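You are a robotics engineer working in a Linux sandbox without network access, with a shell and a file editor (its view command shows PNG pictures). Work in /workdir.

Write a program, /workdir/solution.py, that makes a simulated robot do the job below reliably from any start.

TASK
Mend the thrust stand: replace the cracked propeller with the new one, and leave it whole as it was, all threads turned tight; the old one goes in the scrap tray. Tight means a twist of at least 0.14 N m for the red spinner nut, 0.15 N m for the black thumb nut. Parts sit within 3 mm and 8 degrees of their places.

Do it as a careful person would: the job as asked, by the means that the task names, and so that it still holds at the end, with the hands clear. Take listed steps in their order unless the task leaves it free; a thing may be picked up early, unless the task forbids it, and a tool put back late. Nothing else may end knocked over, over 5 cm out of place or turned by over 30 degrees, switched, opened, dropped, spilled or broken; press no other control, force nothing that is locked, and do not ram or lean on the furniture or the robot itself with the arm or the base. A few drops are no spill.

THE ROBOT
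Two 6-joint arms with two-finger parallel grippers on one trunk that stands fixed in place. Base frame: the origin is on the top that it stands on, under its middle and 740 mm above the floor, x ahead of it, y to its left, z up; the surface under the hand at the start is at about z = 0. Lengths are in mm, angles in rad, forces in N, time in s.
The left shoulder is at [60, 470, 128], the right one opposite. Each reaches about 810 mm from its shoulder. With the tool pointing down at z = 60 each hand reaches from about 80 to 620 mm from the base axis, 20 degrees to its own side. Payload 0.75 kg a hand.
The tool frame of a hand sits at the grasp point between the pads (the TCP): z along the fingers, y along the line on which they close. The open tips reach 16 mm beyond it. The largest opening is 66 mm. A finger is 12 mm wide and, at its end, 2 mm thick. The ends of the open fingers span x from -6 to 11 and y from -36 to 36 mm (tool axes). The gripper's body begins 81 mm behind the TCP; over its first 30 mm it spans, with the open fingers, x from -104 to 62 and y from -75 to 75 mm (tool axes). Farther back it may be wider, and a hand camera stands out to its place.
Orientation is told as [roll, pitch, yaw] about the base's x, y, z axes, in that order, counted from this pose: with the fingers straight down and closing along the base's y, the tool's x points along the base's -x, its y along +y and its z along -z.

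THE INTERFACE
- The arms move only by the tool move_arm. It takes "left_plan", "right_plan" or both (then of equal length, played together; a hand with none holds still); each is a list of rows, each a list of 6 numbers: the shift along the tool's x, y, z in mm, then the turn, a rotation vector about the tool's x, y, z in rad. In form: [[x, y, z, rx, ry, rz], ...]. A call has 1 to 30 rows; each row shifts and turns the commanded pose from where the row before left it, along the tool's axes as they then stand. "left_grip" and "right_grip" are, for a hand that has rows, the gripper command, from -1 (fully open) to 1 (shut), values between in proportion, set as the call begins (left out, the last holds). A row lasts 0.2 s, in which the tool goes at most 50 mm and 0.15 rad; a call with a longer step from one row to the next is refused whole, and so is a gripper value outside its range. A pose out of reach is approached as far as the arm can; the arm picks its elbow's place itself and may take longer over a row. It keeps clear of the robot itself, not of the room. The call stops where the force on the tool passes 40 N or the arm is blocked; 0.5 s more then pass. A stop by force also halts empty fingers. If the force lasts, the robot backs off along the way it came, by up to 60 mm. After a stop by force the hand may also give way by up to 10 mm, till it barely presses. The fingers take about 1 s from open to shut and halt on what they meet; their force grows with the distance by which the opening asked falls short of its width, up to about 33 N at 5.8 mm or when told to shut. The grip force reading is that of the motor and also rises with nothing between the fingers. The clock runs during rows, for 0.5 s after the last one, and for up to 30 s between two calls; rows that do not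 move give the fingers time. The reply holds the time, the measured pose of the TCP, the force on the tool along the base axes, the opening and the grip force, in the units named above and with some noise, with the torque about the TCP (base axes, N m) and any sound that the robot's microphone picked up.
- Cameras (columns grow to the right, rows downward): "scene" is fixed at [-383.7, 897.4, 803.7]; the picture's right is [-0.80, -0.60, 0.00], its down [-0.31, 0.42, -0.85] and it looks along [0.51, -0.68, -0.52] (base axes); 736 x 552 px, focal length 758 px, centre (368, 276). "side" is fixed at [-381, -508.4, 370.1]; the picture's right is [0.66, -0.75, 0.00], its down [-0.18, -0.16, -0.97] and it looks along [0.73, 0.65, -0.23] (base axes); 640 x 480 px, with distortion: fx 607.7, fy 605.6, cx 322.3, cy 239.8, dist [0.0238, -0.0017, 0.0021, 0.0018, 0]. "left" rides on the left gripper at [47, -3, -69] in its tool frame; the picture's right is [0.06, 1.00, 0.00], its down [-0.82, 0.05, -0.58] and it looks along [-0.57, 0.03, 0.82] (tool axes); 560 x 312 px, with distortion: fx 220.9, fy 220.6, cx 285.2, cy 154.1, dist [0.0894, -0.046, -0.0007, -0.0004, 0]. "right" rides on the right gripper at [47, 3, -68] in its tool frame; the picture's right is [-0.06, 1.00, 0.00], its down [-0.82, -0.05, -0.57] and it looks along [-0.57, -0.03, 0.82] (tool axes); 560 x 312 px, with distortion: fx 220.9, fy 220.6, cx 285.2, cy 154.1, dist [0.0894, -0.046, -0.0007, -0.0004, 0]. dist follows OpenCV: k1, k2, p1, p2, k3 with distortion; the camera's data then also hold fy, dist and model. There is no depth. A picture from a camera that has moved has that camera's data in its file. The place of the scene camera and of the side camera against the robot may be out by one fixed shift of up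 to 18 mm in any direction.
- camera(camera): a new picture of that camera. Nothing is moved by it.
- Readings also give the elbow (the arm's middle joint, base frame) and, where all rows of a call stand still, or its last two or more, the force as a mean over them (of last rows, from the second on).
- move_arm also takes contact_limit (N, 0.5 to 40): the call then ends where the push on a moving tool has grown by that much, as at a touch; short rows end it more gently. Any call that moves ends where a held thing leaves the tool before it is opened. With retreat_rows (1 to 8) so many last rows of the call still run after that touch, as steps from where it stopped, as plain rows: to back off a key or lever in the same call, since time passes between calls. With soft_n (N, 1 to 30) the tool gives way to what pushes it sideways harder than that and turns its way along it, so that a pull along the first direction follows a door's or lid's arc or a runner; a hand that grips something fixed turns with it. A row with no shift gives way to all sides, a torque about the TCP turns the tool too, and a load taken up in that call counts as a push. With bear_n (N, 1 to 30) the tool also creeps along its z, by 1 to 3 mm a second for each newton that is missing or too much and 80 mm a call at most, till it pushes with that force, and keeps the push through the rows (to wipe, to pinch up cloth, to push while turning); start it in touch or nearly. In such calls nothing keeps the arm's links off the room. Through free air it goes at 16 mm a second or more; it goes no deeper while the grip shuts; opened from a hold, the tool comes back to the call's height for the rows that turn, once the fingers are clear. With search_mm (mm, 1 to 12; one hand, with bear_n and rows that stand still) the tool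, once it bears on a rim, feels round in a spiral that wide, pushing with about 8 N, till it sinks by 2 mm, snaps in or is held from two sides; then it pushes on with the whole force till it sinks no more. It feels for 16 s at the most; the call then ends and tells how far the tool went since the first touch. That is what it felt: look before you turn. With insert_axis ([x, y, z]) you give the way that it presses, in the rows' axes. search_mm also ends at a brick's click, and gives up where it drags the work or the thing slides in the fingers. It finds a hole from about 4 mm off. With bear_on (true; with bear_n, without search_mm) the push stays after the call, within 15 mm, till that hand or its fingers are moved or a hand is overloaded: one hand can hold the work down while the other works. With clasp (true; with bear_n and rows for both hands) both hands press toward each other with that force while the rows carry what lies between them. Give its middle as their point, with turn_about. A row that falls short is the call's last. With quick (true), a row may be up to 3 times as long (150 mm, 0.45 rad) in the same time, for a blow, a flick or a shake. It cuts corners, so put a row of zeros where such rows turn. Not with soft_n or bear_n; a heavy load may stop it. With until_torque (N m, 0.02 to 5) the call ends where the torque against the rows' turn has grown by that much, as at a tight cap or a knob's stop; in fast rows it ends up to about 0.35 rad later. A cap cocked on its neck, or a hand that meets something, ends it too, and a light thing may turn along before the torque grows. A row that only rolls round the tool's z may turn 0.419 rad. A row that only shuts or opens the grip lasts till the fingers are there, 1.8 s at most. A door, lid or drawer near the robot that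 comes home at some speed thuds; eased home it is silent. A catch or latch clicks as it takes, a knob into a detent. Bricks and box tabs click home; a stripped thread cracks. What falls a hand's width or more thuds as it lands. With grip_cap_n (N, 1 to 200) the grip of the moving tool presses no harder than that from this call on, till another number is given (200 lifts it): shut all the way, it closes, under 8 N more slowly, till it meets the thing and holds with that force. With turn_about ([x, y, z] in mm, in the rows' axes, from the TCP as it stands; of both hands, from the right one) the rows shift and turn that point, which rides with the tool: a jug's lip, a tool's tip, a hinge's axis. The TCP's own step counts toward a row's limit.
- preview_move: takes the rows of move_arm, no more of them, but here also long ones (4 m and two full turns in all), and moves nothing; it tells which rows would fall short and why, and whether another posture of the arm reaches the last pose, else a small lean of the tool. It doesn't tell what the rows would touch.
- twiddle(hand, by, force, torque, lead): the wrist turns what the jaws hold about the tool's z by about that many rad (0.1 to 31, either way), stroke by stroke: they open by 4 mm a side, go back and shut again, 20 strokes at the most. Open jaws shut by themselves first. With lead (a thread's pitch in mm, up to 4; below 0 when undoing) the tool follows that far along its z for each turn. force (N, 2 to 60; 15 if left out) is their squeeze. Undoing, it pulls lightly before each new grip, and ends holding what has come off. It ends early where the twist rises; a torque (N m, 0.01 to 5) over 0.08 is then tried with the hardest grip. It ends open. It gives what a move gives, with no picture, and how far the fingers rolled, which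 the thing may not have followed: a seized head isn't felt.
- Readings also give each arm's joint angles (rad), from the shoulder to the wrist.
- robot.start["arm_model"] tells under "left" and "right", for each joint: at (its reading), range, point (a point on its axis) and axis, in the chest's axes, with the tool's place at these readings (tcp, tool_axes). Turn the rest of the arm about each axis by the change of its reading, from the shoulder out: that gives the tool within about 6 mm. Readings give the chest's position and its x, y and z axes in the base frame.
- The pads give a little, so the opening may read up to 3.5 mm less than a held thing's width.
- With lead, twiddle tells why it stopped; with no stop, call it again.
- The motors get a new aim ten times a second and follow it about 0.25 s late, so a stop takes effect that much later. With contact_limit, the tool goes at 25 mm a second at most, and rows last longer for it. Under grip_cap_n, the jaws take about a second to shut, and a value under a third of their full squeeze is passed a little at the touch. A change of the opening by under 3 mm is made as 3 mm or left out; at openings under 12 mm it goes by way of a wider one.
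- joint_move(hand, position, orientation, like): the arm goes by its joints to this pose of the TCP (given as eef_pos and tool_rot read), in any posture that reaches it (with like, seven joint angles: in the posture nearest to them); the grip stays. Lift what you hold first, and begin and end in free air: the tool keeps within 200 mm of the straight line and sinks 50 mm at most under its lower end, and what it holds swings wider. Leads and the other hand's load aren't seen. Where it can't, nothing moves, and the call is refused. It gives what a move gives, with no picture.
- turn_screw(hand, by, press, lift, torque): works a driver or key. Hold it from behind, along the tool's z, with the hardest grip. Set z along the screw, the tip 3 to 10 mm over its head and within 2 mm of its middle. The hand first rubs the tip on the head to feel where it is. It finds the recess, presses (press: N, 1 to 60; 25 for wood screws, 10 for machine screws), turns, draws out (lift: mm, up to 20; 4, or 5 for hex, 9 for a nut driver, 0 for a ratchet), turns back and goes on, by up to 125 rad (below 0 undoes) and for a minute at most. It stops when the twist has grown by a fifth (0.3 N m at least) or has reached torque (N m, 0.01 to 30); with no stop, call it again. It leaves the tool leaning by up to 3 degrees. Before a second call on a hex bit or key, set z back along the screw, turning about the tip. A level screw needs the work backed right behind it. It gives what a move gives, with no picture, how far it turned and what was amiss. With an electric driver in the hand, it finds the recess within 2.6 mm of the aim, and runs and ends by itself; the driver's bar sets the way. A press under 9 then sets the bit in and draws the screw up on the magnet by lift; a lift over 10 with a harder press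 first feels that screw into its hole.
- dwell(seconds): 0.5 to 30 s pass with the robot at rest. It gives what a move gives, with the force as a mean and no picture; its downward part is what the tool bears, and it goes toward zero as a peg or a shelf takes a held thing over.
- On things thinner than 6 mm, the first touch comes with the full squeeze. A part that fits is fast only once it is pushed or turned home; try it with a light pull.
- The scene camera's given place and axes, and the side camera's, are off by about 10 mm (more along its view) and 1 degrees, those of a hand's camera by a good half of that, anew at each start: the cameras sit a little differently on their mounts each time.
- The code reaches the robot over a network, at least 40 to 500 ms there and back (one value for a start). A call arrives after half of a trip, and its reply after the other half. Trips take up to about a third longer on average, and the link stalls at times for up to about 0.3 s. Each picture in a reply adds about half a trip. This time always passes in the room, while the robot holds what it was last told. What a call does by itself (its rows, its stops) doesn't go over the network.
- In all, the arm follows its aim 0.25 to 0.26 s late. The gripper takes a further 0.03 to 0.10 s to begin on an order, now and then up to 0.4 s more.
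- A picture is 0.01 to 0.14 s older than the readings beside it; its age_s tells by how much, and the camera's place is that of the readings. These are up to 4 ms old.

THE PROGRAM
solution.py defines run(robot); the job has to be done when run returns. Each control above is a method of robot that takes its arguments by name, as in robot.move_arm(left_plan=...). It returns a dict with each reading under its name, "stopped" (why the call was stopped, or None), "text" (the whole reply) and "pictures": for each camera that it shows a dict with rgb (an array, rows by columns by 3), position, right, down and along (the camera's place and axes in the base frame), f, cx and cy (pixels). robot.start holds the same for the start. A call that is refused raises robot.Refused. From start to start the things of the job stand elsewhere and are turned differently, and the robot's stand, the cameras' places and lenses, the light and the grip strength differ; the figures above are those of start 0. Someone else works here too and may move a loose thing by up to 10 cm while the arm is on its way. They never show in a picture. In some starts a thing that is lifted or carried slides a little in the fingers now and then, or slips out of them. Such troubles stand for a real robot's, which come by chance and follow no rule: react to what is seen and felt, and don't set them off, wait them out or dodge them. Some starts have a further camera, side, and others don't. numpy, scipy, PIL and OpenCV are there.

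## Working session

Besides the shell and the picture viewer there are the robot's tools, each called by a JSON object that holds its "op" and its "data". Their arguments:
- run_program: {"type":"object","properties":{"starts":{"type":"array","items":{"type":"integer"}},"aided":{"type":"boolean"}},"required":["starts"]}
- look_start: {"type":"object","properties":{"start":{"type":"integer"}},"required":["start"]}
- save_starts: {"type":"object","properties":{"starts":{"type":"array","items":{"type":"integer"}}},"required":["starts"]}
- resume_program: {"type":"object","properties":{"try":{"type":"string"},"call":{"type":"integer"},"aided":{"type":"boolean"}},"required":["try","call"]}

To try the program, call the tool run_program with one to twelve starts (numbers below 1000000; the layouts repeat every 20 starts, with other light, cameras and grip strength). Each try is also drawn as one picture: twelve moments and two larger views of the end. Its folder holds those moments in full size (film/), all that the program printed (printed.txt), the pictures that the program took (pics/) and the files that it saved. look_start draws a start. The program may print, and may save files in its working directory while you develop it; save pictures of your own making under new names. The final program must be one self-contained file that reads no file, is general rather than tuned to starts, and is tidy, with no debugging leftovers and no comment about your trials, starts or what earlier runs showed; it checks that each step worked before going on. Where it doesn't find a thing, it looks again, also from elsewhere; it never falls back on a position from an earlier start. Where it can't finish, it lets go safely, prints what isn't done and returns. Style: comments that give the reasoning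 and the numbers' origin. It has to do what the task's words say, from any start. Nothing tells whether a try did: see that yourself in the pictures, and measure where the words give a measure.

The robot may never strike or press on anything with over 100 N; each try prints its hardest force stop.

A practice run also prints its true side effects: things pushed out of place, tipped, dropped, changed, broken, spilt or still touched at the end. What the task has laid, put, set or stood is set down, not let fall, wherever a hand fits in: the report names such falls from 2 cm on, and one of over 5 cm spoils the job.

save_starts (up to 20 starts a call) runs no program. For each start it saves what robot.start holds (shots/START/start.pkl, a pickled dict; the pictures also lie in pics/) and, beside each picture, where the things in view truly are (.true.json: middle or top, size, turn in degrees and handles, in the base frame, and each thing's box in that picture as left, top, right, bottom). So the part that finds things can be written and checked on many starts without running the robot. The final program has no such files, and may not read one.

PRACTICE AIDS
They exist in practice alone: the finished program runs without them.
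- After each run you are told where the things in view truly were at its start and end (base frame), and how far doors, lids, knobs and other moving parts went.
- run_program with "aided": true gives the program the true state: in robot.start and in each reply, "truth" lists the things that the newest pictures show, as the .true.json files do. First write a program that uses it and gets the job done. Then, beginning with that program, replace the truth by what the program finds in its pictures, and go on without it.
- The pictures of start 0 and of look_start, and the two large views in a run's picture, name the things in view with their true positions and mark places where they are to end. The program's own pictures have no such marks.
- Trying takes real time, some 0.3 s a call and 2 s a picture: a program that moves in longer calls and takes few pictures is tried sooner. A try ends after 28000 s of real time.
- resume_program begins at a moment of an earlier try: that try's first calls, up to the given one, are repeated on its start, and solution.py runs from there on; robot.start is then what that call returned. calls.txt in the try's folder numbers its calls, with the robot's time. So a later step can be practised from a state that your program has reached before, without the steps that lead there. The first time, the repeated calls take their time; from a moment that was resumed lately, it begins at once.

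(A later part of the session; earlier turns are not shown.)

{"op": "run_program", "data": {"starts": [20,22,23,25,26,27,28,29,30,31,37,39], "aided": true}}

```text
start 20: the program did not end by itself; ended at 340 s after 229 calls; force stops 0; side effects: none; picture: runs/021_start20/film.png
truly, at the start (base frame, mm): new propeller middle [265.0, -225.0, 23.0], turned -86.0 degrees; propeller washer middle [265.0, 50.0, 65.0], turned -90.0 degrees; yellow wire guard middle [265.0, 50.0, 77.0], turned -90.0 degrees; red spinner nut middle [265.0, 50.0, 82.0], turned -90.0 degrees; black thumb nut middle [265.0, 162.0, 83.0], turned -90.0 degrees; black thumb nut middle [265.0, -62.0, 83.0], turned -90.0 degrees; cracked propeller middle [265.0, 50.0, 55.0], turned -90.0 degrees; scrap top [273.0, 321.0, 4.0], turned -82.0 degrees; thrust stand leaflet middle [496.0, 178.0, 133.0], turned -95.0 degrees; scrap tray middle [273.0, 321.0, 14.0], turned -82.0 degrees
truly, at the end (base frame, mm): new propeller middle [265.0, -225.0, 23.0], turned -86.0 degrees; propeller washer middle [265.0, 50.0, 65.0], turned -90.0 degrees; yellow wire guard middle [73.0, 205.0, 41.0], turned -92.0 degrees; red spinner nut middle [265.0, 50.0, 82.0], turned -90.0 degrees; black thumb nut middle [178.0, 312.0, 9.0], turned -4.0 degrees; black thumb nut middle [162.0, -98.0, 9.0], turned -115.0 degrees; cracked propeller middle [265.0, 50.0, 55.0], turned -90.0 degrees; scrap top [273.0, 321.0, 4.0], turned -82.0 degrees; bench power supply middle [350.0, -470.0, 45.0], turned -90.0 degrees; scrap tray middle [273.0, 321.0, 14.0], turned -82.0 degrees; thrust stand leaflet middle [496.0, 178.0, 133.0], turned -95.0 degrees

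start 22: the program ran to its end; ended at 1151 s after 737 calls; force stops 0; side effects: none; picture: runs/021_start22/film.png
truly, at the start (base frame, mm): new propeller middle [265.0, -325.0, 23.0], turned -86.0 degrees; propeller washer middle [265.0, -50.0, 65.0], turned -90.0 degrees; yellow wire guard middle [265.0, -50.0, 77.0], turned -90.0 degrees; red spinner nut middle [265.0, -50.0, 82.0], turned -90.0 degrees; black thumb nut middle [265.0, 62.0, 83.0], turned -90.0 degrees; black thumb nut middle [265.0, -162.0, 83.0], turned -90.0 degrees; cracked propeller middle [265.0, -50.0, 55.0], turned -90.0 degrees; scrap top [173.0, 258.0, 4.0], turned -70.0 degrees; thrust stand leaflet middle [576.0, -44.0, 133.0], turned -103.0 degrees; scrap tray middle [173.0, 258.0, 14.0], turned -70.0 degrees; bench power supply middle [350.0, -570.0, 45.0], turned -90.0 degrees
truly, at the end (base frame, mm): new propeller middle [265.0, -49.0, 55.0], turned -90.0 degrees; propeller washer middle [265.0, -50.0, 65.0], turned -90.0 degrees; yellow wire guard middle [265.0, -49.0, 77.0], turned -90.0 degrees; red spinner nut middle [265.0, -50.0, 82.0], turned -114.0 degrees; black thumb nut middle [265.0, 62.0, 83.0], turned -34.0 degrees; black thumb nut middle [265.0, -162.0, 83.0], turned -158.0 degrees; cracked propeller middle [178.0, 257.0, 9.0], turned -68.0 degrees; scrap top [173.0, 258.0, 4.0], turned -70.0 degrees; scrap tray middle [173.0, 258.0, 14.0], turned -70.0 degrees; bench power supply middle [350.0, -570.0, 45.0], turned -90.0 degrees
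The propeller is replaced and all three nuts are tight.
end 737 1150.5 real 2061

start 23: the program ran to its end; ended at 1158 s after 718 calls; force stops 0; side effects: none; picture: runs/021_start23/film.png
truly, at the start (base frame, mm): new propeller middle [265.0, -225.0, 23.0], turned -86.0 degrees; propeller washer middle [265.0, 50.0, 65.0], turned -90.0 degrees; yellow wire guard middle [265.0, 50.0, 77.0], turned -90.0 degrees; red spinner nut middle [265.0, 50.0, 82.0], turned -90.0 degrees; black thumb nut middle [265.0, 162.0, 83.0], turned -90.0 degrees; black thumb nut middle [265.0, -62.0, 83.0], turned -90.0 degrees; cracked propeller middle [265.0, 50.0, 55.0], turned -90.0 degrees; scrap top [171.0, 278.0, 4.0], turned 39.0 degrees; scrap tray middle [171.0, 278.0, 14.0], turned 39.0 degrees; thrust stand leaflet middle [587.0, 156.0, 133.0], turned -96.0 degrees
truly, at the end (base frame, mm): new propeller middle [265.0, 51.0, 55.0], turned -95.0 degrees; propeller washer middle [265.0, 49.0, 65.0], turned -90.0 degrees; yellow wire guard middle [266.0, 50.0, 77.0], turned -90.0 degrees; red spinner nut middle [265.0, 50.0, 82.0], turned -2.0 degrees; black thumb nut middle [265.0, 162.0, 83.0], turned -33.0 degrees; black thumb nut middle [265.0, -62.0, 83.0], turned -146.0 degrees; cracked propeller middle [165.0, 274.0, 9.0], turned -141.0 degrees; scrap top [171.0, 278.0, 4.0], turned 39.0 degrees; scrap tray middle [171.0, 278.0, 14.0], turned 39.0 degrees; bench power supply middle [350.0, -470.0, 45.0], turned -90.0 degrees; thrust stand leaflet middle [587.0, 156.0, 133.0], turned -96.0 degrees
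The propeller is replaced and all three nuts are tight.
end 718 1157.7 real 2107

start 25: the program did not end by itself; ended at 493 s after 313 calls; force stops 0; side effects: ts washer is still touched; picture: runs/021_start25/film.png
truly, at the start (base frame, mm): new propeller middle [265.0, -325.0, 23.0], turned -86.0 degrees; propeller washer middle [265.0, -50.0, 65.0], turned -90.0 degrees; yellow wire guard middle [265.0, -50.0, 77.0], turned -90.0 degrees; red spinner nut middle [265.0, -50.0, 82.0], turned -90.0 degrees; black thumb nut middle [265.0, 62.0, 83.0], turned -90.0 degrees; black thumb nut middle [265.0, -162.0, 83.0], turned -90.0 degrees; cracked propeller middle [265.0, -50.0, 55.0], turned -90.0 degrees; scrap top [318.0, 227.0, 4.0], turned -67.0 degrees; scrap tray middle [318.0, 227.0, 14.0], turned -67.0 degrees; thrust stand leaflet middle [586.0, -52.0, 133.0], turned -88.0 degrees; bench power supply middle [350.0, -570.0, 45.0], turned -90.0 degrees
truly, at the end (base frame, mm): new propeller middle [265.0, -325.0, 23.0], turned -86.0 degrees; propeller washer middle [265.0, -50.0, 91.0], turned -90.0 degrees; yellow wire guard middle [70.0, -219.0, 41.0], turned -91.0 degrees; red spinner nut middle [147.0, -14.0, 13.0], turned -132.0 degrees; black thumb nut middle [160.0, 99.0, 9.0], turned -3.0 degrees; black thumb nut middle [194.0, -298.0, 9.0], turned -115.0 degrees; cracked propeller middle [265.0, -50.0, 55.0], turned -90.0 degrees; scrap top [318.0, 227.0, 4.0], turned -67.0 degrees; scrap tray middle [318.0, 227.0, 14.0], turned -67.0 degrees; thrust stand leaflet middle [586.0, -52.0, 133.0], turned -88.0 degrees

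start 26: the program ran to its end; ended at 1143 s after 744 calls; force stops 0; side effects: none; picture: runs/021_start26/film.png
truly, at the start (base frame, mm): new propeller middle [265.0, -375.0, 23.0], turned -86.0 degrees; propeller washer middle [265.0, -100.0, 65.0], turned -90.0 degrees; yellow wire guard middle [265.0, -100.0, 77.0], turned -90.0 degrees; red spinner nut middle [265.0, -100.0, 82.0], turned -90.0 degrees; black thumb nut middle [265.0, 12.0, 83.0], turned -90.0 degrees; black thumb nut middle [265.0, -212.0, 83.0], turned -90.0 degrees; cracked propeller middle [265.0, -100.0, 55.0], turned -90.0 degrees; scrap top [346.0, 206.0, 4.0], turned -123.0 degrees; scrap tray middle [346.0, 206.0, 14.0], turned -123.0 degrees; thrust stand leaflet middle [601.0, -33.0, 133.0], turned -95.0 degrees; bench power supply middle [350.0, -620.0, 45.0], turned -90.0 degrees
truly, at the end (base frame, mm): new propeller middle [265.0, -99.0, 55.0], turned -90.0 degrees; propeller washer middle [265.0, -99.0, 65.0], turned -89.0 degrees; yellow wire guard middle [265.0, -101.0, 77.0], turned -90.0 degrees; red spinner nut middle [265.0, -100.0, 82.0], turned -116.0 degrees; black thumb nut middle [265.0, 12.0, 83.0], turned -39.0 degrees; black thumb nut middle [265.0, -212.0, 83.0], turned -144.0 degrees; cracked propeller middle [342.0, 200.0, 9.0], turned -118.0 degrees; scrap top [346.0, 206.0, 4.0], turned -123.0 degrees; scrap tray middle [346.0, 206.0, 14.0], turned -123.0 degrees; bench power supply middle [350.0, -620.0, 45.0], turned -90.0 degrees
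The propeller is replaced and all three nuts are tight.
end 744 1143.3 real 2015

start 27: the program ran to its end; ended at 829 s after 473 calls; force stops 0; side effects: none; picture: runs/021_start27/film.png
truly, at the start (base frame, mm): new propeller middle [265.0, -375.0, 23.0], turned -86.0 degrees; propeller washer middle [265.0, -100.0, 65.0], turned -90.0 degrees; yellow wire guard middle [265.0, -100.0, 77.0], turned -90.0 degrees; red spinner nut middle [265.0, -100.0, 82.0], turned -90.0 degrees; black thumb nut middle [265.0, 12.0, 83.0], turned -90.0 degrees; black thumb nut middle [265.0, -212.0, 83.0], turned -90.0 degrees; cracked propeller middle [265.0, -100.0, 55.0], turned -90.0 degrees; scrap top [350.0, 184.0, 4.0], turned -90.0 degrees; thrust stand leaflet middle [598.0, -234.0, 133.0], turned -91.0 degrees; scrap tray middle [350.0, 184.0, 14.0], turned -90.0 degrees; bench power supply middle [350.0, -620.0, 45.0], turned -90.0 degrees
truly, at the end (base frame, mm): new propeller middle [265.0, -99.0, 55.0], turned -90.0 degrees; propeller washer middle [265.0, -100.0, 65.0], turned -90.0 degrees; yellow wire guard middle [119.0, -241.0, 41.0], turned -90.0 degrees; red spinner nut middle [168.0, -17.0, 13.0], turned -114.0 degrees; black thumb nut middle [121.0, 91.0, 9.0], turned -1.0 degrees; black thumb nut middle [163.0, 47.0, 9.0], turned -113.0 degrees; cracked propeller middle [346.0, 180.0, 9.0], turned -90.0 degrees; scrap top [350.0, 184.0, 4.0], turned -90.0 degrees; scrap tray middle [350.0, 184.0, 14.0], turned -90.0 degrees; bench power supply middle [350.0, -620.0, 45.0], turned -90.0 degrees; thrust stand leaflet middle [598.0, -234.0, 133.0], turned -91.0 degrees
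spinner nut: it is no longer where it was seen
spinner nut: it is no longer where it was seen
spinner nut: it is no longer where it was seen
spinner nut: it is no longer where it was seen
spinner nut: it is no longer where it was seen
Stopped: the spinner nut failed 5 times
Not done: put the spinner nut on; put the guard on; put the left thumb nut on; put the right thumb nut on
end 473 829.4 real 1579

start 28: the program ran to its end; ended at 703 s after 416 calls; force stops 0; side effects: none; picture: runs/021_start28/film.png
truly, at the start (base frame, mm): new propeller middle [265.0, -325.0, 23.0], turned -86.0 degrees; propeller washer middle [265.0, -50.0, 65.0], turned -90.0 degrees; yellow wire guard middle [265.0, -50.0, 77.0], turned -90.0 degrees; red spinner nut middle [265.0, -50.0, 82.0], turned -90.0 degrees; black thumb nut middle [265.0, 62.0, 83.0], turned -90.0 degrees; black thumb nut middle [265.0, -162.0, 83.0], turned -90.0 degrees; cracked propeller middle [265.0, -50.0, 55.0], turned -90.0 degrees; scrap top [238.0, 256.0, 4.0], turned -54.0 degrees; thrust stand leaflet middle [526.0, 70.0, 133.0], turned -95.0 degrees; scrap tray middle [238.0, 256.0, 14.0], turned -54.0 degrees
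truly, at the end (base frame, mm): new propeller middle [265.0, -325.0, 23.0], turned -86.0 degrees; propeller washer middle [141.0, -9.0, 5.0], turned -91.0 degrees; yellow wire guard middle [60.0, -217.0, 41.0], turned -91.0 degrees; red spinner nut middle [135.0, -76.0, 13.0], turned -115.0 degrees; black thumb nut middle [159.0, 100.0, 9.0], turned 0.0 degrees; black thumb nut middle [190.0, -295.0, 9.0], turned -115.0 degrees; cracked propeller middle [123.0, 148.0, 5.0], turned -89.0 degrees; scrap top [238.0, 256.0, 4.0], turned -54.0 degrees; scrap tray middle [238.0, 256.0, 14.0], turned -54.0 degrees; bench power supply middle [350.0, -570.0, 45.0], turned -90.0 degrees; thrust stand leaflet middle [526.0, 70.0, 133.0], turned -95.0 degrees
Stopped: the scrap tray is not where it seems to be
Not done: put the cracked propeller in the scrap tray; put the new propeller on; put the washer on; put the spinner nut on; put the guard on; put the left thumb nut on; put the right thumb nut on
While withdrawing: the cracked propeller is not to be found
end 416 703.3 real 1515

start 29: the program ran to its end; ended at 1220 s after 733 calls; force stops 0; side effects: none; picture: runs/021_start29/film.png
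truly, at the start (base frame, mm): new propeller middle [265.0, -325.0, 23.0], turned -86.0 degrees; propeller washer middle [265.0, -50.0, 65.0], turned -90.0 degrees; yellow wire guard middle [265.0, -50.0, 77.0], turned -90.0 degrees; red spinner nut middle [265.0, -50.0, 82.0], turned -90.0 degrees; black thumb nut middle [265.0, 62.0, 83.0], turned -90.0 degrees; black thumb nut middle [265.0, -162.0, 83.0], turned -90.0 degrees; cracked propeller middle [265.0, -50.0, 55.0], turned -90.0 degrees; scrap top [321.0, 232.0, 4.0], turned -94.0 degrees; scrap tray middle [321.0, 232.0, 14.0], turned -94.0 degrees; thrust stand leaflet middle [531.0, -115.0, 133.0], turned -99.0 degrees
truly, at the end (base frame, mm): new propeller middle [264.0, -50.0, 55.0], turned -90.0 degrees; propeller washer middle [265.0, -49.0, 65.0], turned -90.0 degrees; yellow wire guard middle [265.0, -50.0, 77.0], turned -90.0 degrees; red spinner nut middle [265.0, -50.0, 82.0], turned -113.0 degrees; black thumb nut middle [265.0, 62.0, 83.0], turned -31.0 degrees; black thumb nut middle [265.0, -162.0, 83.0], turned -142.0 degrees; cracked propeller middle [322.0, 222.0, 9.0], turned -94.0 degrees; scrap top [322.0, 232.0, 4.0], turned -94.0 degrees; scrap tray middle [322.0, 232.0, 14.0], turned -94.0 degrees; bench power supply middle [350.0, -570.0, 45.0], turned -90.0 degrees; thrust stand leaflet middle [531.0, -115.0, 133.0], turned -99.0 degrees
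The propeller is replaced and all three nuts are tight.
end 733 1220.1 real 2063

start 30: the program ran to its end; ended at 1305 s after 720 calls; force stops 0; side effects: none; picture: runs/021_start30/film.png
truly, at the start (base frame, mm): new propeller middle [265.0, -325.0, 23.0], turned -86.0 degrees; propeller washer middle [265.0, -50.0, 65.0], turned -90.0 degrees; yellow wire guard middle [265.0, -50.0, 77.0], turned -90.0 degrees; red spinner nut middle [265.0, -50.0, 82.0], turned -90.0 degrees; black thumb nut middle [265.0, 62.0, 83.0], turned -90.0 degrees; black thumb nut middle [265.0, -162.0, 83.0], turned -90.0 degrees; cracked propeller middle [265.0, -50.0, 55.0], turned -90.0 degrees; scrap top [175.0, 241.0, 4.0], turned -93.0 degrees; thrust stand leaflet middle [532.0, -143.0, 133.0], turned -102.0 degrees; scrap tray middle [175.0, 241.0, 14.0], turned -93.0 degrees
truly, at the end (base frame, mm): new propeller middle [265.0, -49.0, 55.0], turned -90.0 degrees; propeller washer middle [265.0, -50.0, 65.0], turned -54.0 degrees; yellow wire guard middle [265.0, -49.0, 77.0], turned -90.0 degrees; red spinner nut middle [265.0, -50.0, 82.0], turned -114.0 degrees; black thumb nut middle [265.0, 62.0, 83.0], turned -27.0 degrees; black thumb nut middle [265.0, -162.0, 83.0], turned -142.0 degrees; cracked propeller middle [179.0, 238.0, 9.0], turned -93.0 degrees; scrap top [175.0, 241.0, 4.0], turned -93.0 degrees; scrap tray middle [175.0, 241.0, 14.0], turned -93.0 degrees; bench power supply middle [350.0, -570.0, 45.0], turned -90.0 degrees; thrust stand leaflet middle [532.0, -143.0, 133.0], turned -102.0 degrees
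The propeller is replaced and all three nuts are tight.
end 720 1304.5 real 2154

start 31: the program ran to its end; ended at 1383 s after 738 calls; force stops 0; side effects: none; picture: runs/021_start31/film.png
truly, at the start (base frame, mm): new propeller middle [265.0, -325.0, 23.0], turned -86.0 degrees; propeller washer middle [265.0, -50.0, 65.0], turned -90.0 degrees; yellow wire guard middle [265.0, -50.0, 77.0], turned -90.0 degrees; red spinner nut middle [265.0, -50.0, 82.0], turned -90.0 degrees; black thumb nut middle [265.0, 62.0, 83.0], turned -90.0 degrees; black thumb nut middle [265.0, -162.0, 83.0], turned -90.0 degrees; cracked propeller middle [265.0, -50.0, 55.0], turned -90.0 degrees; scrap top [168.0, 239.0, 4.0], turned -65.0 degrees; scrap tray middle [168.0, 239.0, 14.0], turned -65.0 degrees; thrust stand leaflet middle [540.0, -35.0, 133.0], turned -102.0 degrees; bench power supply middle [350.0, -570.0, 45.0], turned -90.0 degrees
truly, at the end (base frame, mm): new propeller middle [265.0, -49.0, 55.0], turned -90.0 degrees; propeller washer middle [265.0, -50.0, 65.0], turned -89.0 degrees; yellow wire guard middle [265.0, -49.0, 77.0], turned -90.0 degrees; red spinner nut middle [265.0, -50.0, 82.0], turned -117.0 degrees; black thumb nut middle [265.0, 62.0, 83.0], turned -32.0 degrees; black thumb nut middle [265.0, -162.0, 83.0], turned -141.0 degrees; cracked propeller middle [167.0, 236.0, 9.0], turned -66.0 degrees; scrap top [168.0, 239.0, 4.0], turned -65.0 degrees; scrap tray middle [168.0, 239.0, 14.0], turned -65.0 degrees; bench power supply middle [350.0, -570.0, 45.0], turned -90.0 degrees
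The propeller is replaced and all three nuts are tight.
end 738 1382.7 real 2288

start 37: the program did not end by itself; ended at 597 s after 338 calls; force stops 0; side effects: ts prop old is still touched; picture: runs/021_start37/film.png
truly, at the start (base frame, mm): new propeller middle [315.0, -325.0, 23.0], turned -86.0 degrees; propeller washer middle [315.0, -50.0, 65.0], turned -90.0 degrees; yellow wire guard middle [315.0, -50.0, 77.0], turned -90.0 degrees; red spinner nut middle [315.0, -50.0, 82.0], turned -90.0 degrees; black thumb nut middle [315.0, 62.0, 83.0], turned -90.0 degrees; black thumb nut middle [315.0, -162.0, 83.0], turned -90.0 degrees; cracked propeller middle [315.0, -50.0, 55.0], turned -90.0 degrees; scrap top [439.0, 240.0, 4.0], turned -112.0 degrees; thrust stand leaflet middle [574.0, -154.0, 133.0], turned -96.0 degrees; scrap tray middle [439.0, 240.0, 14.0], turned -112.0 degrees
truly, at the end (base frame, mm): new propeller middle [315.0, -325.0, 23.0], turned -86.0 degrees; propeller washer middle [213.0, -139.0, 5.0], turned -89.0 degrees; yellow wire guard middle [79.0, -221.0, 41.0], turned -90.0 degrees; red spinner nut middle [182.0, -72.0, 13.0], turned -113.0 degrees; black thumb nut middle [210.0, 103.0, 9.0], turned -2.0 degrees; black thumb nut middle [218.0, -202.0, 9.0], turned -112.0 degrees; cracked propeller middle [313.0, 248.0, 217.0], turned 1.0 degrees; scrap top [439.0, 240.0, 4.0], turned -112.0 degrees; scrap tray middle [439.0, 240.0, 14.0], turned -112.0 degrees; bench power supply middle [400.0, -570.0, 45.0], turned -90.0 degrees; thrust stand leaflet middle [574.0, -154.0, 133.0], turned -96.0 degrees

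start 39: the program ran to its end; ended at 724 s after 385 calls; force stops 0; side effects: none; picture: runs/021_start39/film.png
truly, at the start (base frame, mm): new propeller middle [315.0, -275.0, 23.0], turned -86.0 degrees; propeller washer middle [315.0, 0.0, 65.0], turned -90.0 degrees; yellow wire guard middle [315.0, 0.0, 77.0], turned -90.0 degrees; red spinner nut middle [315.0, 0.0, 82.0], turned -90.0 degrees; black thumb nut middle [315.0, 112.0, 83.0], turned -90.0 degrees; black thumb nut middle [315.0, -112.0, 83.0], turned -90.0 degrees; cracked propeller middle [315.0, 0.0, 55.0], turned -90.0 degrees; scrap top [339.0, 234.0, 4.0], turned 10.0 degrees; scrap tray middle [339.0, 234.0, 14.0], turned 10.0 degrees; thrust stand leaflet middle [643.0, 20.0, 133.0], turned -87.0 degrees
truly, at the end (base frame, mm): new propeller middle [315.0, -275.0, 23.0], turned -86.0 degrees; propeller washer middle [217.0, -80.0, 5.0], turned -90.0 degrees; yellow wire guard middle [74.0, -221.0, 41.0], turned -91.0 degrees; red spinner nut middle [194.0, -21.0, 13.0], turned -114.0 degrees; black thumb nut middle [194.0, 140.0, 9.0], turned -3.0 degrees; black thumb nut middle [215.0, -149.0, 9.0], turned -114.0 degrees; cracked propeller middle [149.0, 200.0, 5.0], turned -89.0 degrees; scrap top [339.0, 234.0, 4.0], turned 10.0 degrees; scrap tray middle [339.0, 234.0, 14.0], turned 10.0 degrees; bench power supply middle [400.0, -520.0, 45.0], turned -90.0 degrees
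Stopped: the scrap tray is not where it seems to be
Not done: put the cracked propeller in the scrap tray; put the new propeller on; put the washer on; put the spinner nut on; put the guard on; put the left thumb nut on; put the right thumb nut on
end 385 723.8 real 1484
```

```bash
cd /workdir; ls; ls runs | tail -15; wc -l dev/src/*.py dev/wrap.py; free -m; cat dev/src/a_head.py dev/src/b_shapes.py
```

```text
dev
pics
runs
shots
solution.py
start0
018_start21
019_start21
020_start21
021_start20
021_start22
021_start23
021_start25
021_start26
021_start27
021_start28
021_start29
021_start30
021_start31
021_start37
021_start39
   91 dev/src/a_head.py
  173 dev/src/b_shapes.py
  149 dev/src/c_vision.py
  229 dev/src/d_arm.py
  574 dev/src/e_job.py
  101 dev/wrap.py
 1317 total
               total        used        free      shared  buff/cache   available
Mem:            3984         374        3435          13         396        3610
Swap:              0           0           0
"""Mend the thrust stand: swap the cracked propeller for the new one.

The thumb nuts, the guard, the spinner nut and the washer come off and are parked
on bare table; the cracked propeller goes in the scrap tray; the new one goes on
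the shaft, and the rest goes back in reverse order.

The arms' readings are millimetres and degrees off, while the holes leave about
half a millimetre of play. So all fine work rests on the hand cameras, by fitting
shape models to edges in their pictures: the fingers show how a camera sits on its
hand, the stand shows where the hand is, and a part shows how it lies or is held.

Lengths are in mm, angles in rad. A pose is a 4 x 4 matrix. A step between poses is
six numbers: a shift and a rotation vector, both in base axes.
"""
from collections import namedtuple
from dataclasses import dataclass

import cv2
import numpy as np
from numpy.linalg import inv, norm, solve
from scipy.spatial.transform import Rotation


class Setback(Exception):
    """A step failed in a way that a fresh attempt may put right."""


class GiveUp(Exception):
    """The job cannot be finished."""


# ----------------------------------------------------------------------------
# Poses
# ----------------------------------------------------------------------------

UP = np.array([0., 0., 1.])
FINGERS_DOWN = np.diag([-1., 1., -1., 1.])  # the tool at roll = pitch = yaw = 0


def pose(place=(0, 0, 0), turn=(0, 0, 0)):
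    T = np.eye(4)
    T[:3, :3] = cv2.Rodrigues(np.array(turn, float))[0]
    T[:3, 3] = place
    return T


def upright(place, yaw=0.):
    return pose(place, yaw * UP)


def pointing_down(place, yaw=0., lean=0.):
    """A tool pose; a positive lean swings the wrist over to the camera's side."""
    return upright(place, yaw) @ pose(turn=(0, -lean, 0)) @ FINGERS_DOWN


def yaw_of(T):
    """Heading of a part or of the tool: both have their y along the base's at 0."""
    return np.arctan2(-T[0, 1], T[1, 1])


def moved(T, step, pivot=None):
    """T after a step that turns it about the pivot (by default its own origin)."""
    pivot = T[:3, 3] if pivot is None else pivot
    return pose(pivot + step[:3], step[3:]) @ pose(-pivot) @ T


def step_between(A, B):
    turn = Rotation.from_matrix(B[:3, :3] @ A[:3, :3].T).as_rotvec()
    return np.r_[B[:3, 3] - A[:3, 3], turn]


def raised(T, by):
    return pose(by * UP) @ T


def at_height(T, z):
    return raised(T, z - T[2, 3])


def placed(T, points):
    return np.asarray(points, float) @ T[:3, :3].T + T[:3, 3]


def unit(v):
    return v / (norm(v, axis=-1, keepdims=True) + 1e-12)


def wrapped(angle, period):
    return (angle + period / 2) % period - period / 2


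# ----------------------------------------------------------------------------
# Shapes. Their sizes were measured by fitting these models to close pictures.
# Each has its origin in the middle of its foot, z up and its long side along y.
# ----------------------------------------------------------------------------

# trace(view, eye) gives points on an edge and its direction there, seen from the
# camera pose eye. Across the edge, the mix of the picture's layers (red, green,
# blue, yellowness; the table's blue is 1) rises by more than least. Things of the
# colours in behind may cover it.
Edge = namedtuple("Edge", "trace mix least behind", defaults=[()])
DARK = (1 / 3, 1 / 3, 1 / 3, 0)
LIGHT = (-1 / 3, -1 / 3, -1 / 3, 0)
NOT_BLUE = (-1, 0, 1, 0)
NOT_RED = (1, 0, 0, 0)
YELLOW = (0, 0, 0, -1)
NOT_YELLOW = (0, 0, 0, 1)


def box(xs, ys, zs):
    return np.array([[x, y, z] for x in xs for y in ys for z in zs], float)


def lathe(*profile, y=0, count=24):
    """Points on a turned body, from its (radius, height) profile."""
    a = np.arange(count) * 2 * np.pi / count
    return np.vstack([np.c_[r * np.cos(a), y + r * np.sin(a), z + 0 * a] for r, z in profile])


def stretch_of(start, end, count, margin):
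    """Points and directions along a straight edge, short of its ends."""
    start, end = np.array(start, float), np.array(end, float)
    share = np.linspace(margin, 1 - margin, count)[:, None]
    return start + share * (end - start), np.tile(unit(end - start), (count, 1))


def joined(pieces):
    return [np.vstack(column) for column in zip(*pieces)]


def solid(corners, mix, spacing, least=.12):
    """The silhouette of the convex body that has these corners."""
    def trace(view, eye):
        rays = corners - eye[:3, 3]
        z = unit(unit(rays).mean(0))
        y = unit(np.cross(z, eye[:3, 0]))
        flat = rays @ np.c_[np.cross(y, z), y] / np.maximum(rays @ z, 1)[:, None]
        hull = corners[cv2.convexHull(np.float32(1000 * flat), returnPoints=False)[:, 0]]
        sides = np.roll(hull, -1, 0) - hull
        run = np.r_[0, np.cumsum(norm(sides, axis=1))]
        marks = np.arange(spacing / 2, run[-1], spacing)
        side = np.searchsorted(run, marks) - 1
        along = unit(sides[side])
        return hull[side] + along * (marks - run[side])[:, None], along
    return Edge(trace, mix, least)


def trace_fingers(view, eye):
    """Back, end and inner edge of both fingers, in the tool frame."""
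    points, along = joined([stretch_of((9.0, 1.51, 15.83), (18.3, 22.74, -31.42), 30, .035),
                            stretch_of((-.51, -.06, 15.93), (8.78, -.02, 15.95), 8, .15),
                            stretch_of((-23.07, 6.14, -44.65), (-.97, -.04, 15.64), 30, .03)])
    points[:, 1] += view.opening / 2
    return joined([(points, along), (points * (1, -1, 1), along * (-1, 1, -1))])


# A generous outline of one shut finger, for masking it out of the pictures.
FINGER_OUTLINE = np.array([(10, 0, 17), (-2, -1, 17), (-25, 4, -45), (-25, 60, -45),
                           (22, 70, -36), (22, 22, -36)], float)


def guard_wires():
    """Centre lines of the guard's five rings and eight spokes, between the joints."""
    bends = [(19.1, 63.6), (42.9, 55.6), (69.9, 46), (96.8, 36.5), (96.8, 2.3)]
    pieces = []
    for (r, z), count in zip(bends[1:] + [(96.8, 19.4)], (6, 8, 10, 10, 10)):
        a = (np.arange(.5, 8)[:, None] + np.linspace(.12, .88, count)).ravel() * np.pi / 4
        pieces.append((np.c_[r * np.cos(a), r * np.sin(a), z + 0 * a],
                       np.c_[-np.sin(a), np.cos(a), 0 * a]))
    for a in np.arange(.5, 8) * np.pi / 4:
        spoke = [(r * np.cos(a), r * np.sin(a), z) for r, z in bends]
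        pieces += [stretch_of(start, end, 6, .2) for start, end in zip(spoke, spoke[1:])]
    return joined(pieces)


WIRES, WIRE_DIRECTIONS = guard_wires()


def wire_flanks(foot):
    """Both flanks of the guard's 3 mm wires, with its foot at this height."""
    def trace(view, eye):
        wires = WIRES + foot * UP
        flank = 1.53 * unit(np.cross(WIRE_DIRECTIONS, wires - eye[:3, 3]))
        return joined([(wires + flank, WIRE_DIRECTIONS), (wires - flank, -WIRE_DIRECTIONS)])
    return Edge(trace, YELLOW, .4)


def blade(side):
    """A propeller blade: a flat ellipsoid, pitched by 0.3 rad."""
    ball = lathe(*[(np.sin(a), np.cos(a)) for a in np.linspace(0, np.pi, 19)], count=12)
    flat = ball[:, [0, 2, 1]] * (9.3, 41.2, 1.6)
    return placed(pose((0, 47.3, 5), (0, .3, 0)), flat) * (side, side, 1)


POST_Y = 112     # the guard's two posts stand this far to either side of the shaft
STUD_TOP = 87.5  # height of the threaded studs on the posts
SHAFT_TOP = 77
GUARD_SEAT = 36  # height of the guard's foot while its tabs lie on the posts
TRAY_FLOOR = 4
PEG_SEAT = 18    # the new propeller waits on a peg, on a block this high
PITCH = 1.       # of all three threads, which are right-handed
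THREAD = 6       # a nut that rests on its thread's start is this far above its seat

STAND_EDGES = [
    solid(box((-47.5, 48), (-130.1, 129.8), (0, 9.7)), NOT_BLUE, 4, .06),  # base plate
    solid(box((-41.4, -14.4), (-95.3, -43), (9.7, 26)), DARK, 3),          # display
    solid(box((-37.1, -18.7), (-91.7, -47), (26,)), LIGHT, 3),             # its face
    solid(box((-19.7, 19.8), (-19.8, 19.7), (25.7, 27.6)), DARK, 3),       # motor mount
    solid(box((19, 41.6), (-83.9, -39.2), (9.7, 16.9)), NOT_RED, 3),       # blue controller
] + [solid(lathe((r, foot), (r, top), y=y), NOT_BLUE, r / 2, .06)          # posts, studs
     for y in (-POST_Y, POST_Y) for r, foot, top in ((5.9, 9.7, 70.5), (2.95, 70.5, STUD_TOP))]
STAND_EDGES = [edge._replace(behind=("yellow", "orange")) for edge in STAND_EDGES]
STUDS_ON_TABS = [solid(lathe((2.95, 74), (2.95, STUD_TOP), y=y), NOT_YELLOW, .5, .4) for y in (-POST_Y, POST_Y)]


@dataclass(eq=False)
class Kind:
    """How a kind of thing looks and is held."""
    edges: list
    colour: str
    inside: np.ndarray      # points that show its colour from any side ...
    outside: np.ndarray     # ... and points round it that do not
    share: float = .65      # of its edges that must be found; clutter gives under 0.55
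    period: float = 0.      # the turn after which it fits its place again; 0 if round
    height: float = 0.
    width: float = 0.       # where it is gripped
    grasp: float = 0.       # TCP above its foot; the fingertips are 16 mm lower
    footprint: tuple = ((0, 13),)  # discs (y, radius) that cover it
    levels: tuple = (0,)    # heights at which it may lie when loose


NUT = Kind([solid(lathe((6.4, 0), (12.15, 7.1), (12.15, 18)), DARK, 1),
            solid(lathe((3, 18)), DARK, .7, .04)],
           "dark", lathe((4, 13), (9, 13), count=8), lathe((22, 12), count=16),
           height=18, width=24, grasp=22)
SPINNER = Kind([solid(lathe((12.7, 0), (12.7, 12.6), (11.35, 15.5), (9, 19), (5.9, 22.5), (1.7, 25)),
                      (-.2, 1, 0, 0), 1)],
               "red", lathe((4, 10), (9, 10), count=8), lathe((22, 10), count=16),
               height=25, width=25, grasp=19)
# The washer's side mirrors its surroundings, so only its top face has clear edges.
WASHER = Kind([solid(lathe((11, 9)), NOT_BLUE, 1, .06), solid(lathe((2.8, 9)), DARK, .7)],
              "grey", lathe((6, 9), (9, 9), count=8), lathe((19, 6), count=16),
              height=9, width=22, grasp=18)
GUARD = Kind([wire_flanks(0)]
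             + [solid(lathe((3.8, 38), y=y), NOT_YELLOW, 1, .4) for y in (-POST_Y, POST_Y)],
             "yellow", np.vstack([WIRES[::5], box((-9, -6, 6, 9), (-120, -112, -105, 105, 112, 120), (38,))]),
             lathe((57, 50), (145, 36)), share=.35, period=np.pi,
             height=83, width=26, grasp=84, footprint=((0, 100), (-POST_Y, 17), (POST_Y, 17)))
BLADES = dict(inside=box((-3, 3), (-75, -55, -35, 35, 55, 75), (4,)),
              outside=np.vstack([box((-20, 20), (-60, 60), (4,)), box((-3, 3), (-98, 98), (4,))]),
              share=.42, period=np.pi, height=10, width=18, grasp=17.5,
              footprint=tuple((y, 20) for y in (0, -35, 35, -70, 70)))
HUB = lathe((8.9, 0), (8.9, 10))
NEW_PROPELLER = Kind([solid(blade(side), NOT_BLUE, 2, .3) for side in (1, -1)]
                     + [solid(HUB, (-.5, .5, .3, 0), 1), solid(lathe((3, 10)), NOT_RED, .5)],
                     "orange", levels=(PEG_SEAT, 0), **BLADES)
OLD_PROPELLER = Kind([solid(blade(side), NOT_RED, 2) for side in (1, -1)] + [solid(HUB, NOT_RED, 1)],
                     "dark", levels=(TRAY_FLOOR, 0), **BLADES)
TRAY = Kind([solid(box((-55, 55), (-115, 115), (0, 28)), (-1, 1, 0, 0), 4)], "red",
            box((-45, 0, 45), (-105, -50, 0, 50, 105), (24,)),
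            np.vstack([box((-75, 75), (-90, -30, 30, 90), (18,)), box((-30, 0, 30), (-135, 135), (18,))]),
            share=.45, period=np.pi, height=28)
```

```bash
cd /workdir; cat dev/src/c_vision.py
```

```text
# ----------------------------------------------------------------------------
# Pictures
# ----------------------------------------------------------------------------

def ramp(value, zero, one):
    return np.clip((value - zero) / (one - zero), 0, 1)


def sample(image, pixels, beyond=0):
    """Interpolated values of a one-layer image; beyond is the value outside it."""
    flat = np.float32(pixels).reshape(-1, 2)
    rows = len(flat) // 4096 + 1  # cv2.remap takes no map with a side over 32767
    values = cv2.remap(image, np.resize(flat, (rows, 4096, 2)), None, cv2.INTER_LINEAR,
                       borderValue=beyond)
    return values.ravel()[:len(flat)].reshape(pixels.shape[:-1])


def white_balance(picture):
    """Gains that undo a camera's brightness and cast, judged by the pale blue table."""
    pixels = picture["rgb"].reshape(-1, 3).astype(float)
    pixels = pixels[pixels.min(1) > 70]
    blueness = pixels[:, 2] / pixels[:, 0]
    return (.72, .86, 1) / np.median(pixels[blueness >= np.percentile(blueness, 70)], 0)


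class View:
    """A picture, with the best guess at where its camera was (eye)."""

    def __init__(self, picture, gains):
        self.picture = picture
        u, _, v = np.linalg.svd(np.c_[picture["right"], picture["down"], picture["along"]])
        self.told = pose(picture["position"])
        self.told[:3, :3] = u @ v
        self.eye = self.told
        self.reading = self.opening = None  # of the hand, for a hand camera
        r, g, b = np.float32(picture["rgb"] * gains).transpose(2, 0, 1)
        top = np.maximum(np.maximum(r, g), b)
        warmth = r / (b + .01)  # 0.72 on the table, near 1 on anything grey
        self.colours = {
            "yellow": ramp((np.minimum(r, g) - b) / (top + .15), 0, .5) * (g > .66 * r),
            "orange": ramp((r - b) / (top + .1), .3, .5) * (g < .68 * r) * (g - b > .12 * r),
            "red": ramp((r - g) / (top + .1), .25, .45) * (g - b < .12 * r),
            "dark": ramp(top, .6, .45) * ramp(r - g, .2, .1),
            "grey": ramp(warmth, .77, .85) * ramp(warmth, 1.3, 1.15) * ramp(top, .45, .6),
            "table": np.float32((warmth > .5) & (warmth < .85) & (top > .5)),
        }
        self.layers = np.dstack([r, g, b, self.colours["yellow"]])
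        self.hidden = np.zeros(r.shape, np.uint8)  # 1 where the fingers are in the way

    def project(self, points, eye=None):
        p, eye = self.picture, self.eye if eye is None else eye
        x, y, z = np.moveaxis((points - eye[:3, 3]) @ eye[:3, :3], -1, 0)
        x, y = x / np.maximum(z, 1), y / np.maximum(z, 1)
        k1, k2, p1, p2, k3 = p.get("dist", np.zeros(5))
        r2 = np.minimum(x * x + y * y, 2.4)  # the lens model folds back beyond the corners
        k = 1 + r2 * (k1 + r2 * (k2 + r2 * k3))
        u = x * k + 2 * p1 * x * y + p2 * (r2 + 2 * x * x)
        v = y * k + 2 * p2 * x * y + p1 * (r2 + 2 * y * y)
        return np.stack([u * p["f"] + p["cx"], v * p.get("fy", p["f"]) + p["cy"]], -1)

    def shows(self, colour, points):
        """How clearly (0 to 1) the colour is seen at each point."""
        return sample(self.colours[colour] * (self.hidden == 0), self.project(points))

    def sees(self, points, hidden):
        return sample(hidden, self.project(points), beyond=1) == 0

    def hiding(self, *colours):
        """The hidden pixels, and those in or next to any of these colours."""
        mask = self.hidden
        for colour in colours:
            mask = mask | cv2.dilate(np.uint8(self.colours[colour] > .3), np.ones((7, 7)))
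        return mask

    def match(self, edge, T, reach):
        """Look for an edge of a thing at T, within reach pixels of where it should be.

        Gives the points that found it, their pixels and normals, and how many looked.
        """
        hidden = self.hiding(*edge.behind)
        points, along = edge.trace(self, inv(T) @ self.eye)
        pixels = self.project(placed(T, points))
        tangent = unit(self.project(placed(T, points + .1 * along)) - pixels)
        normal = tangent[:, ::-1] * (1, -1)
        inner = np.all((pixels > 3) & (pixels < np.array(hidden.shape[::-1]) - 4), axis=1)
        visible = inner & (sample(hidden, pixels) == 0)
        offsets = np.arange(-reach - 1.5, reach + 1.51, .5)
        across = pixels[:, None] + normal[:, None] * offsets[:, None]
        across = np.clip(across, 1, np.array(hidden.shape[::-1]) - 2)
        image = self.layers @ np.float32(edge.mix)
        profile = sum(sample(image, across + k * tangent[:, None]) for k in (-1, 0, 1)) / 3
        rise = profile[:, 4:] - profile[:, :-4]
        best = rise[:, 1:-1].argmax(1) + 1
        before, peak, after = (rise[np.arange(len(best)), best + k] for k in (-1, 0, 1))
        offset = offsets[best + 2] + (before - after) / 4 / np.minimum(before - 2 * peak + after, -1e-6)
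        good = visible & (peak >= np.maximum(before, after)) & (peak > edge.least)
        return points[good], (pixels + normal * offset[:, None])[good], normal[good], visible.sum()


# hits: edge points that lie within about a pixel of the model; share: of those in view.
Fit = namedtuple("Fit", "pose hits share")
NEAR = (8, 6, 4, 3, 2, 2)       # pixels to look for edges in, round by round
FAR = (16, 12, 10) + NEAR


def fit(views, edges, guess, doubt, reaches=NEAR, pivot=None):
    """Refine a pose until the model's edges lie on those in the pictures.

    doubt is how far the guess may be off, as a step that turns about the pivot.
    """
    step = np.zeros(6)
    for reach in reaches:
        T = moved(guess, step, pivot)
        matches = [joined([view.match(edge, T, reach) for edge in edges]) for view in views]

        def misses(trial):
            T = moved(guess, trial, pivot)
            return np.concatenate([((view.project(placed(T, points)) - pixels) * normal).sum(1)
                                   for view, (points, pixels, normal, _) in zip(views, matches)])

        miss = misses(step)
        slope = np.array([(misses(step + 1e-4 * e) - miss) / 1e-4 for e in np.eye(6)]).T
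        miss = miss - slope @ step
        for _ in range(6):  # least squares, reweighted so that stray edges hardly count
            weighted = slope.T / (reach ** 2 + 16 * (miss + slope @ step) ** 2)
            step = -solve(weighted @ slope + np.diag(1 / np.square(doubt)), weighted @ miss)
    hits = np.exp(-(miss + slope @ step) ** 2).sum()
    in_view = sum(match[3].sum() for match in matches)
    return Fit(moved(guess, step, pivot), hits, hits / max(in_view, 1))


def likely_places(views, kind, around, radius, spacing=4, count=3):
    """The upright poses within a radius at which a thing's colour shows best."""
    line = np.arange(-radius, radius + 1, spacing)
    places = around[:3, 3] + box(line, line, (0,))
    yaws = yaw_of(around) + (np.arange(-np.pi / 2, np.pi / 2, spacing / 40) if kind.period else np.zeros(1))
    probe = np.vstack([kind.inside, kind.outside])
    weights = np.r_[np.full(len(kind.inside), 1 / len(kind.inside)),
                    np.full(len(kind.outside), -1 / len(kind.outside))]
    scores = np.array([sum(view.shows(kind.colour, places[:, None] + placed(upright((0, 0, 0), yaw), probe))
                           for view in views) @ weights for yaw in yaws])
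    found = []
    while len(found) < count and scores.max() > .15:
        yaw, place = np.unravel_index(scores.argmax(), scores.shape)
        found.append(upright(places[place], yaws[yaw]))
        scores[:, norm(places - places[place], axis=1) < 3 * spacing] = 0
    return found
```

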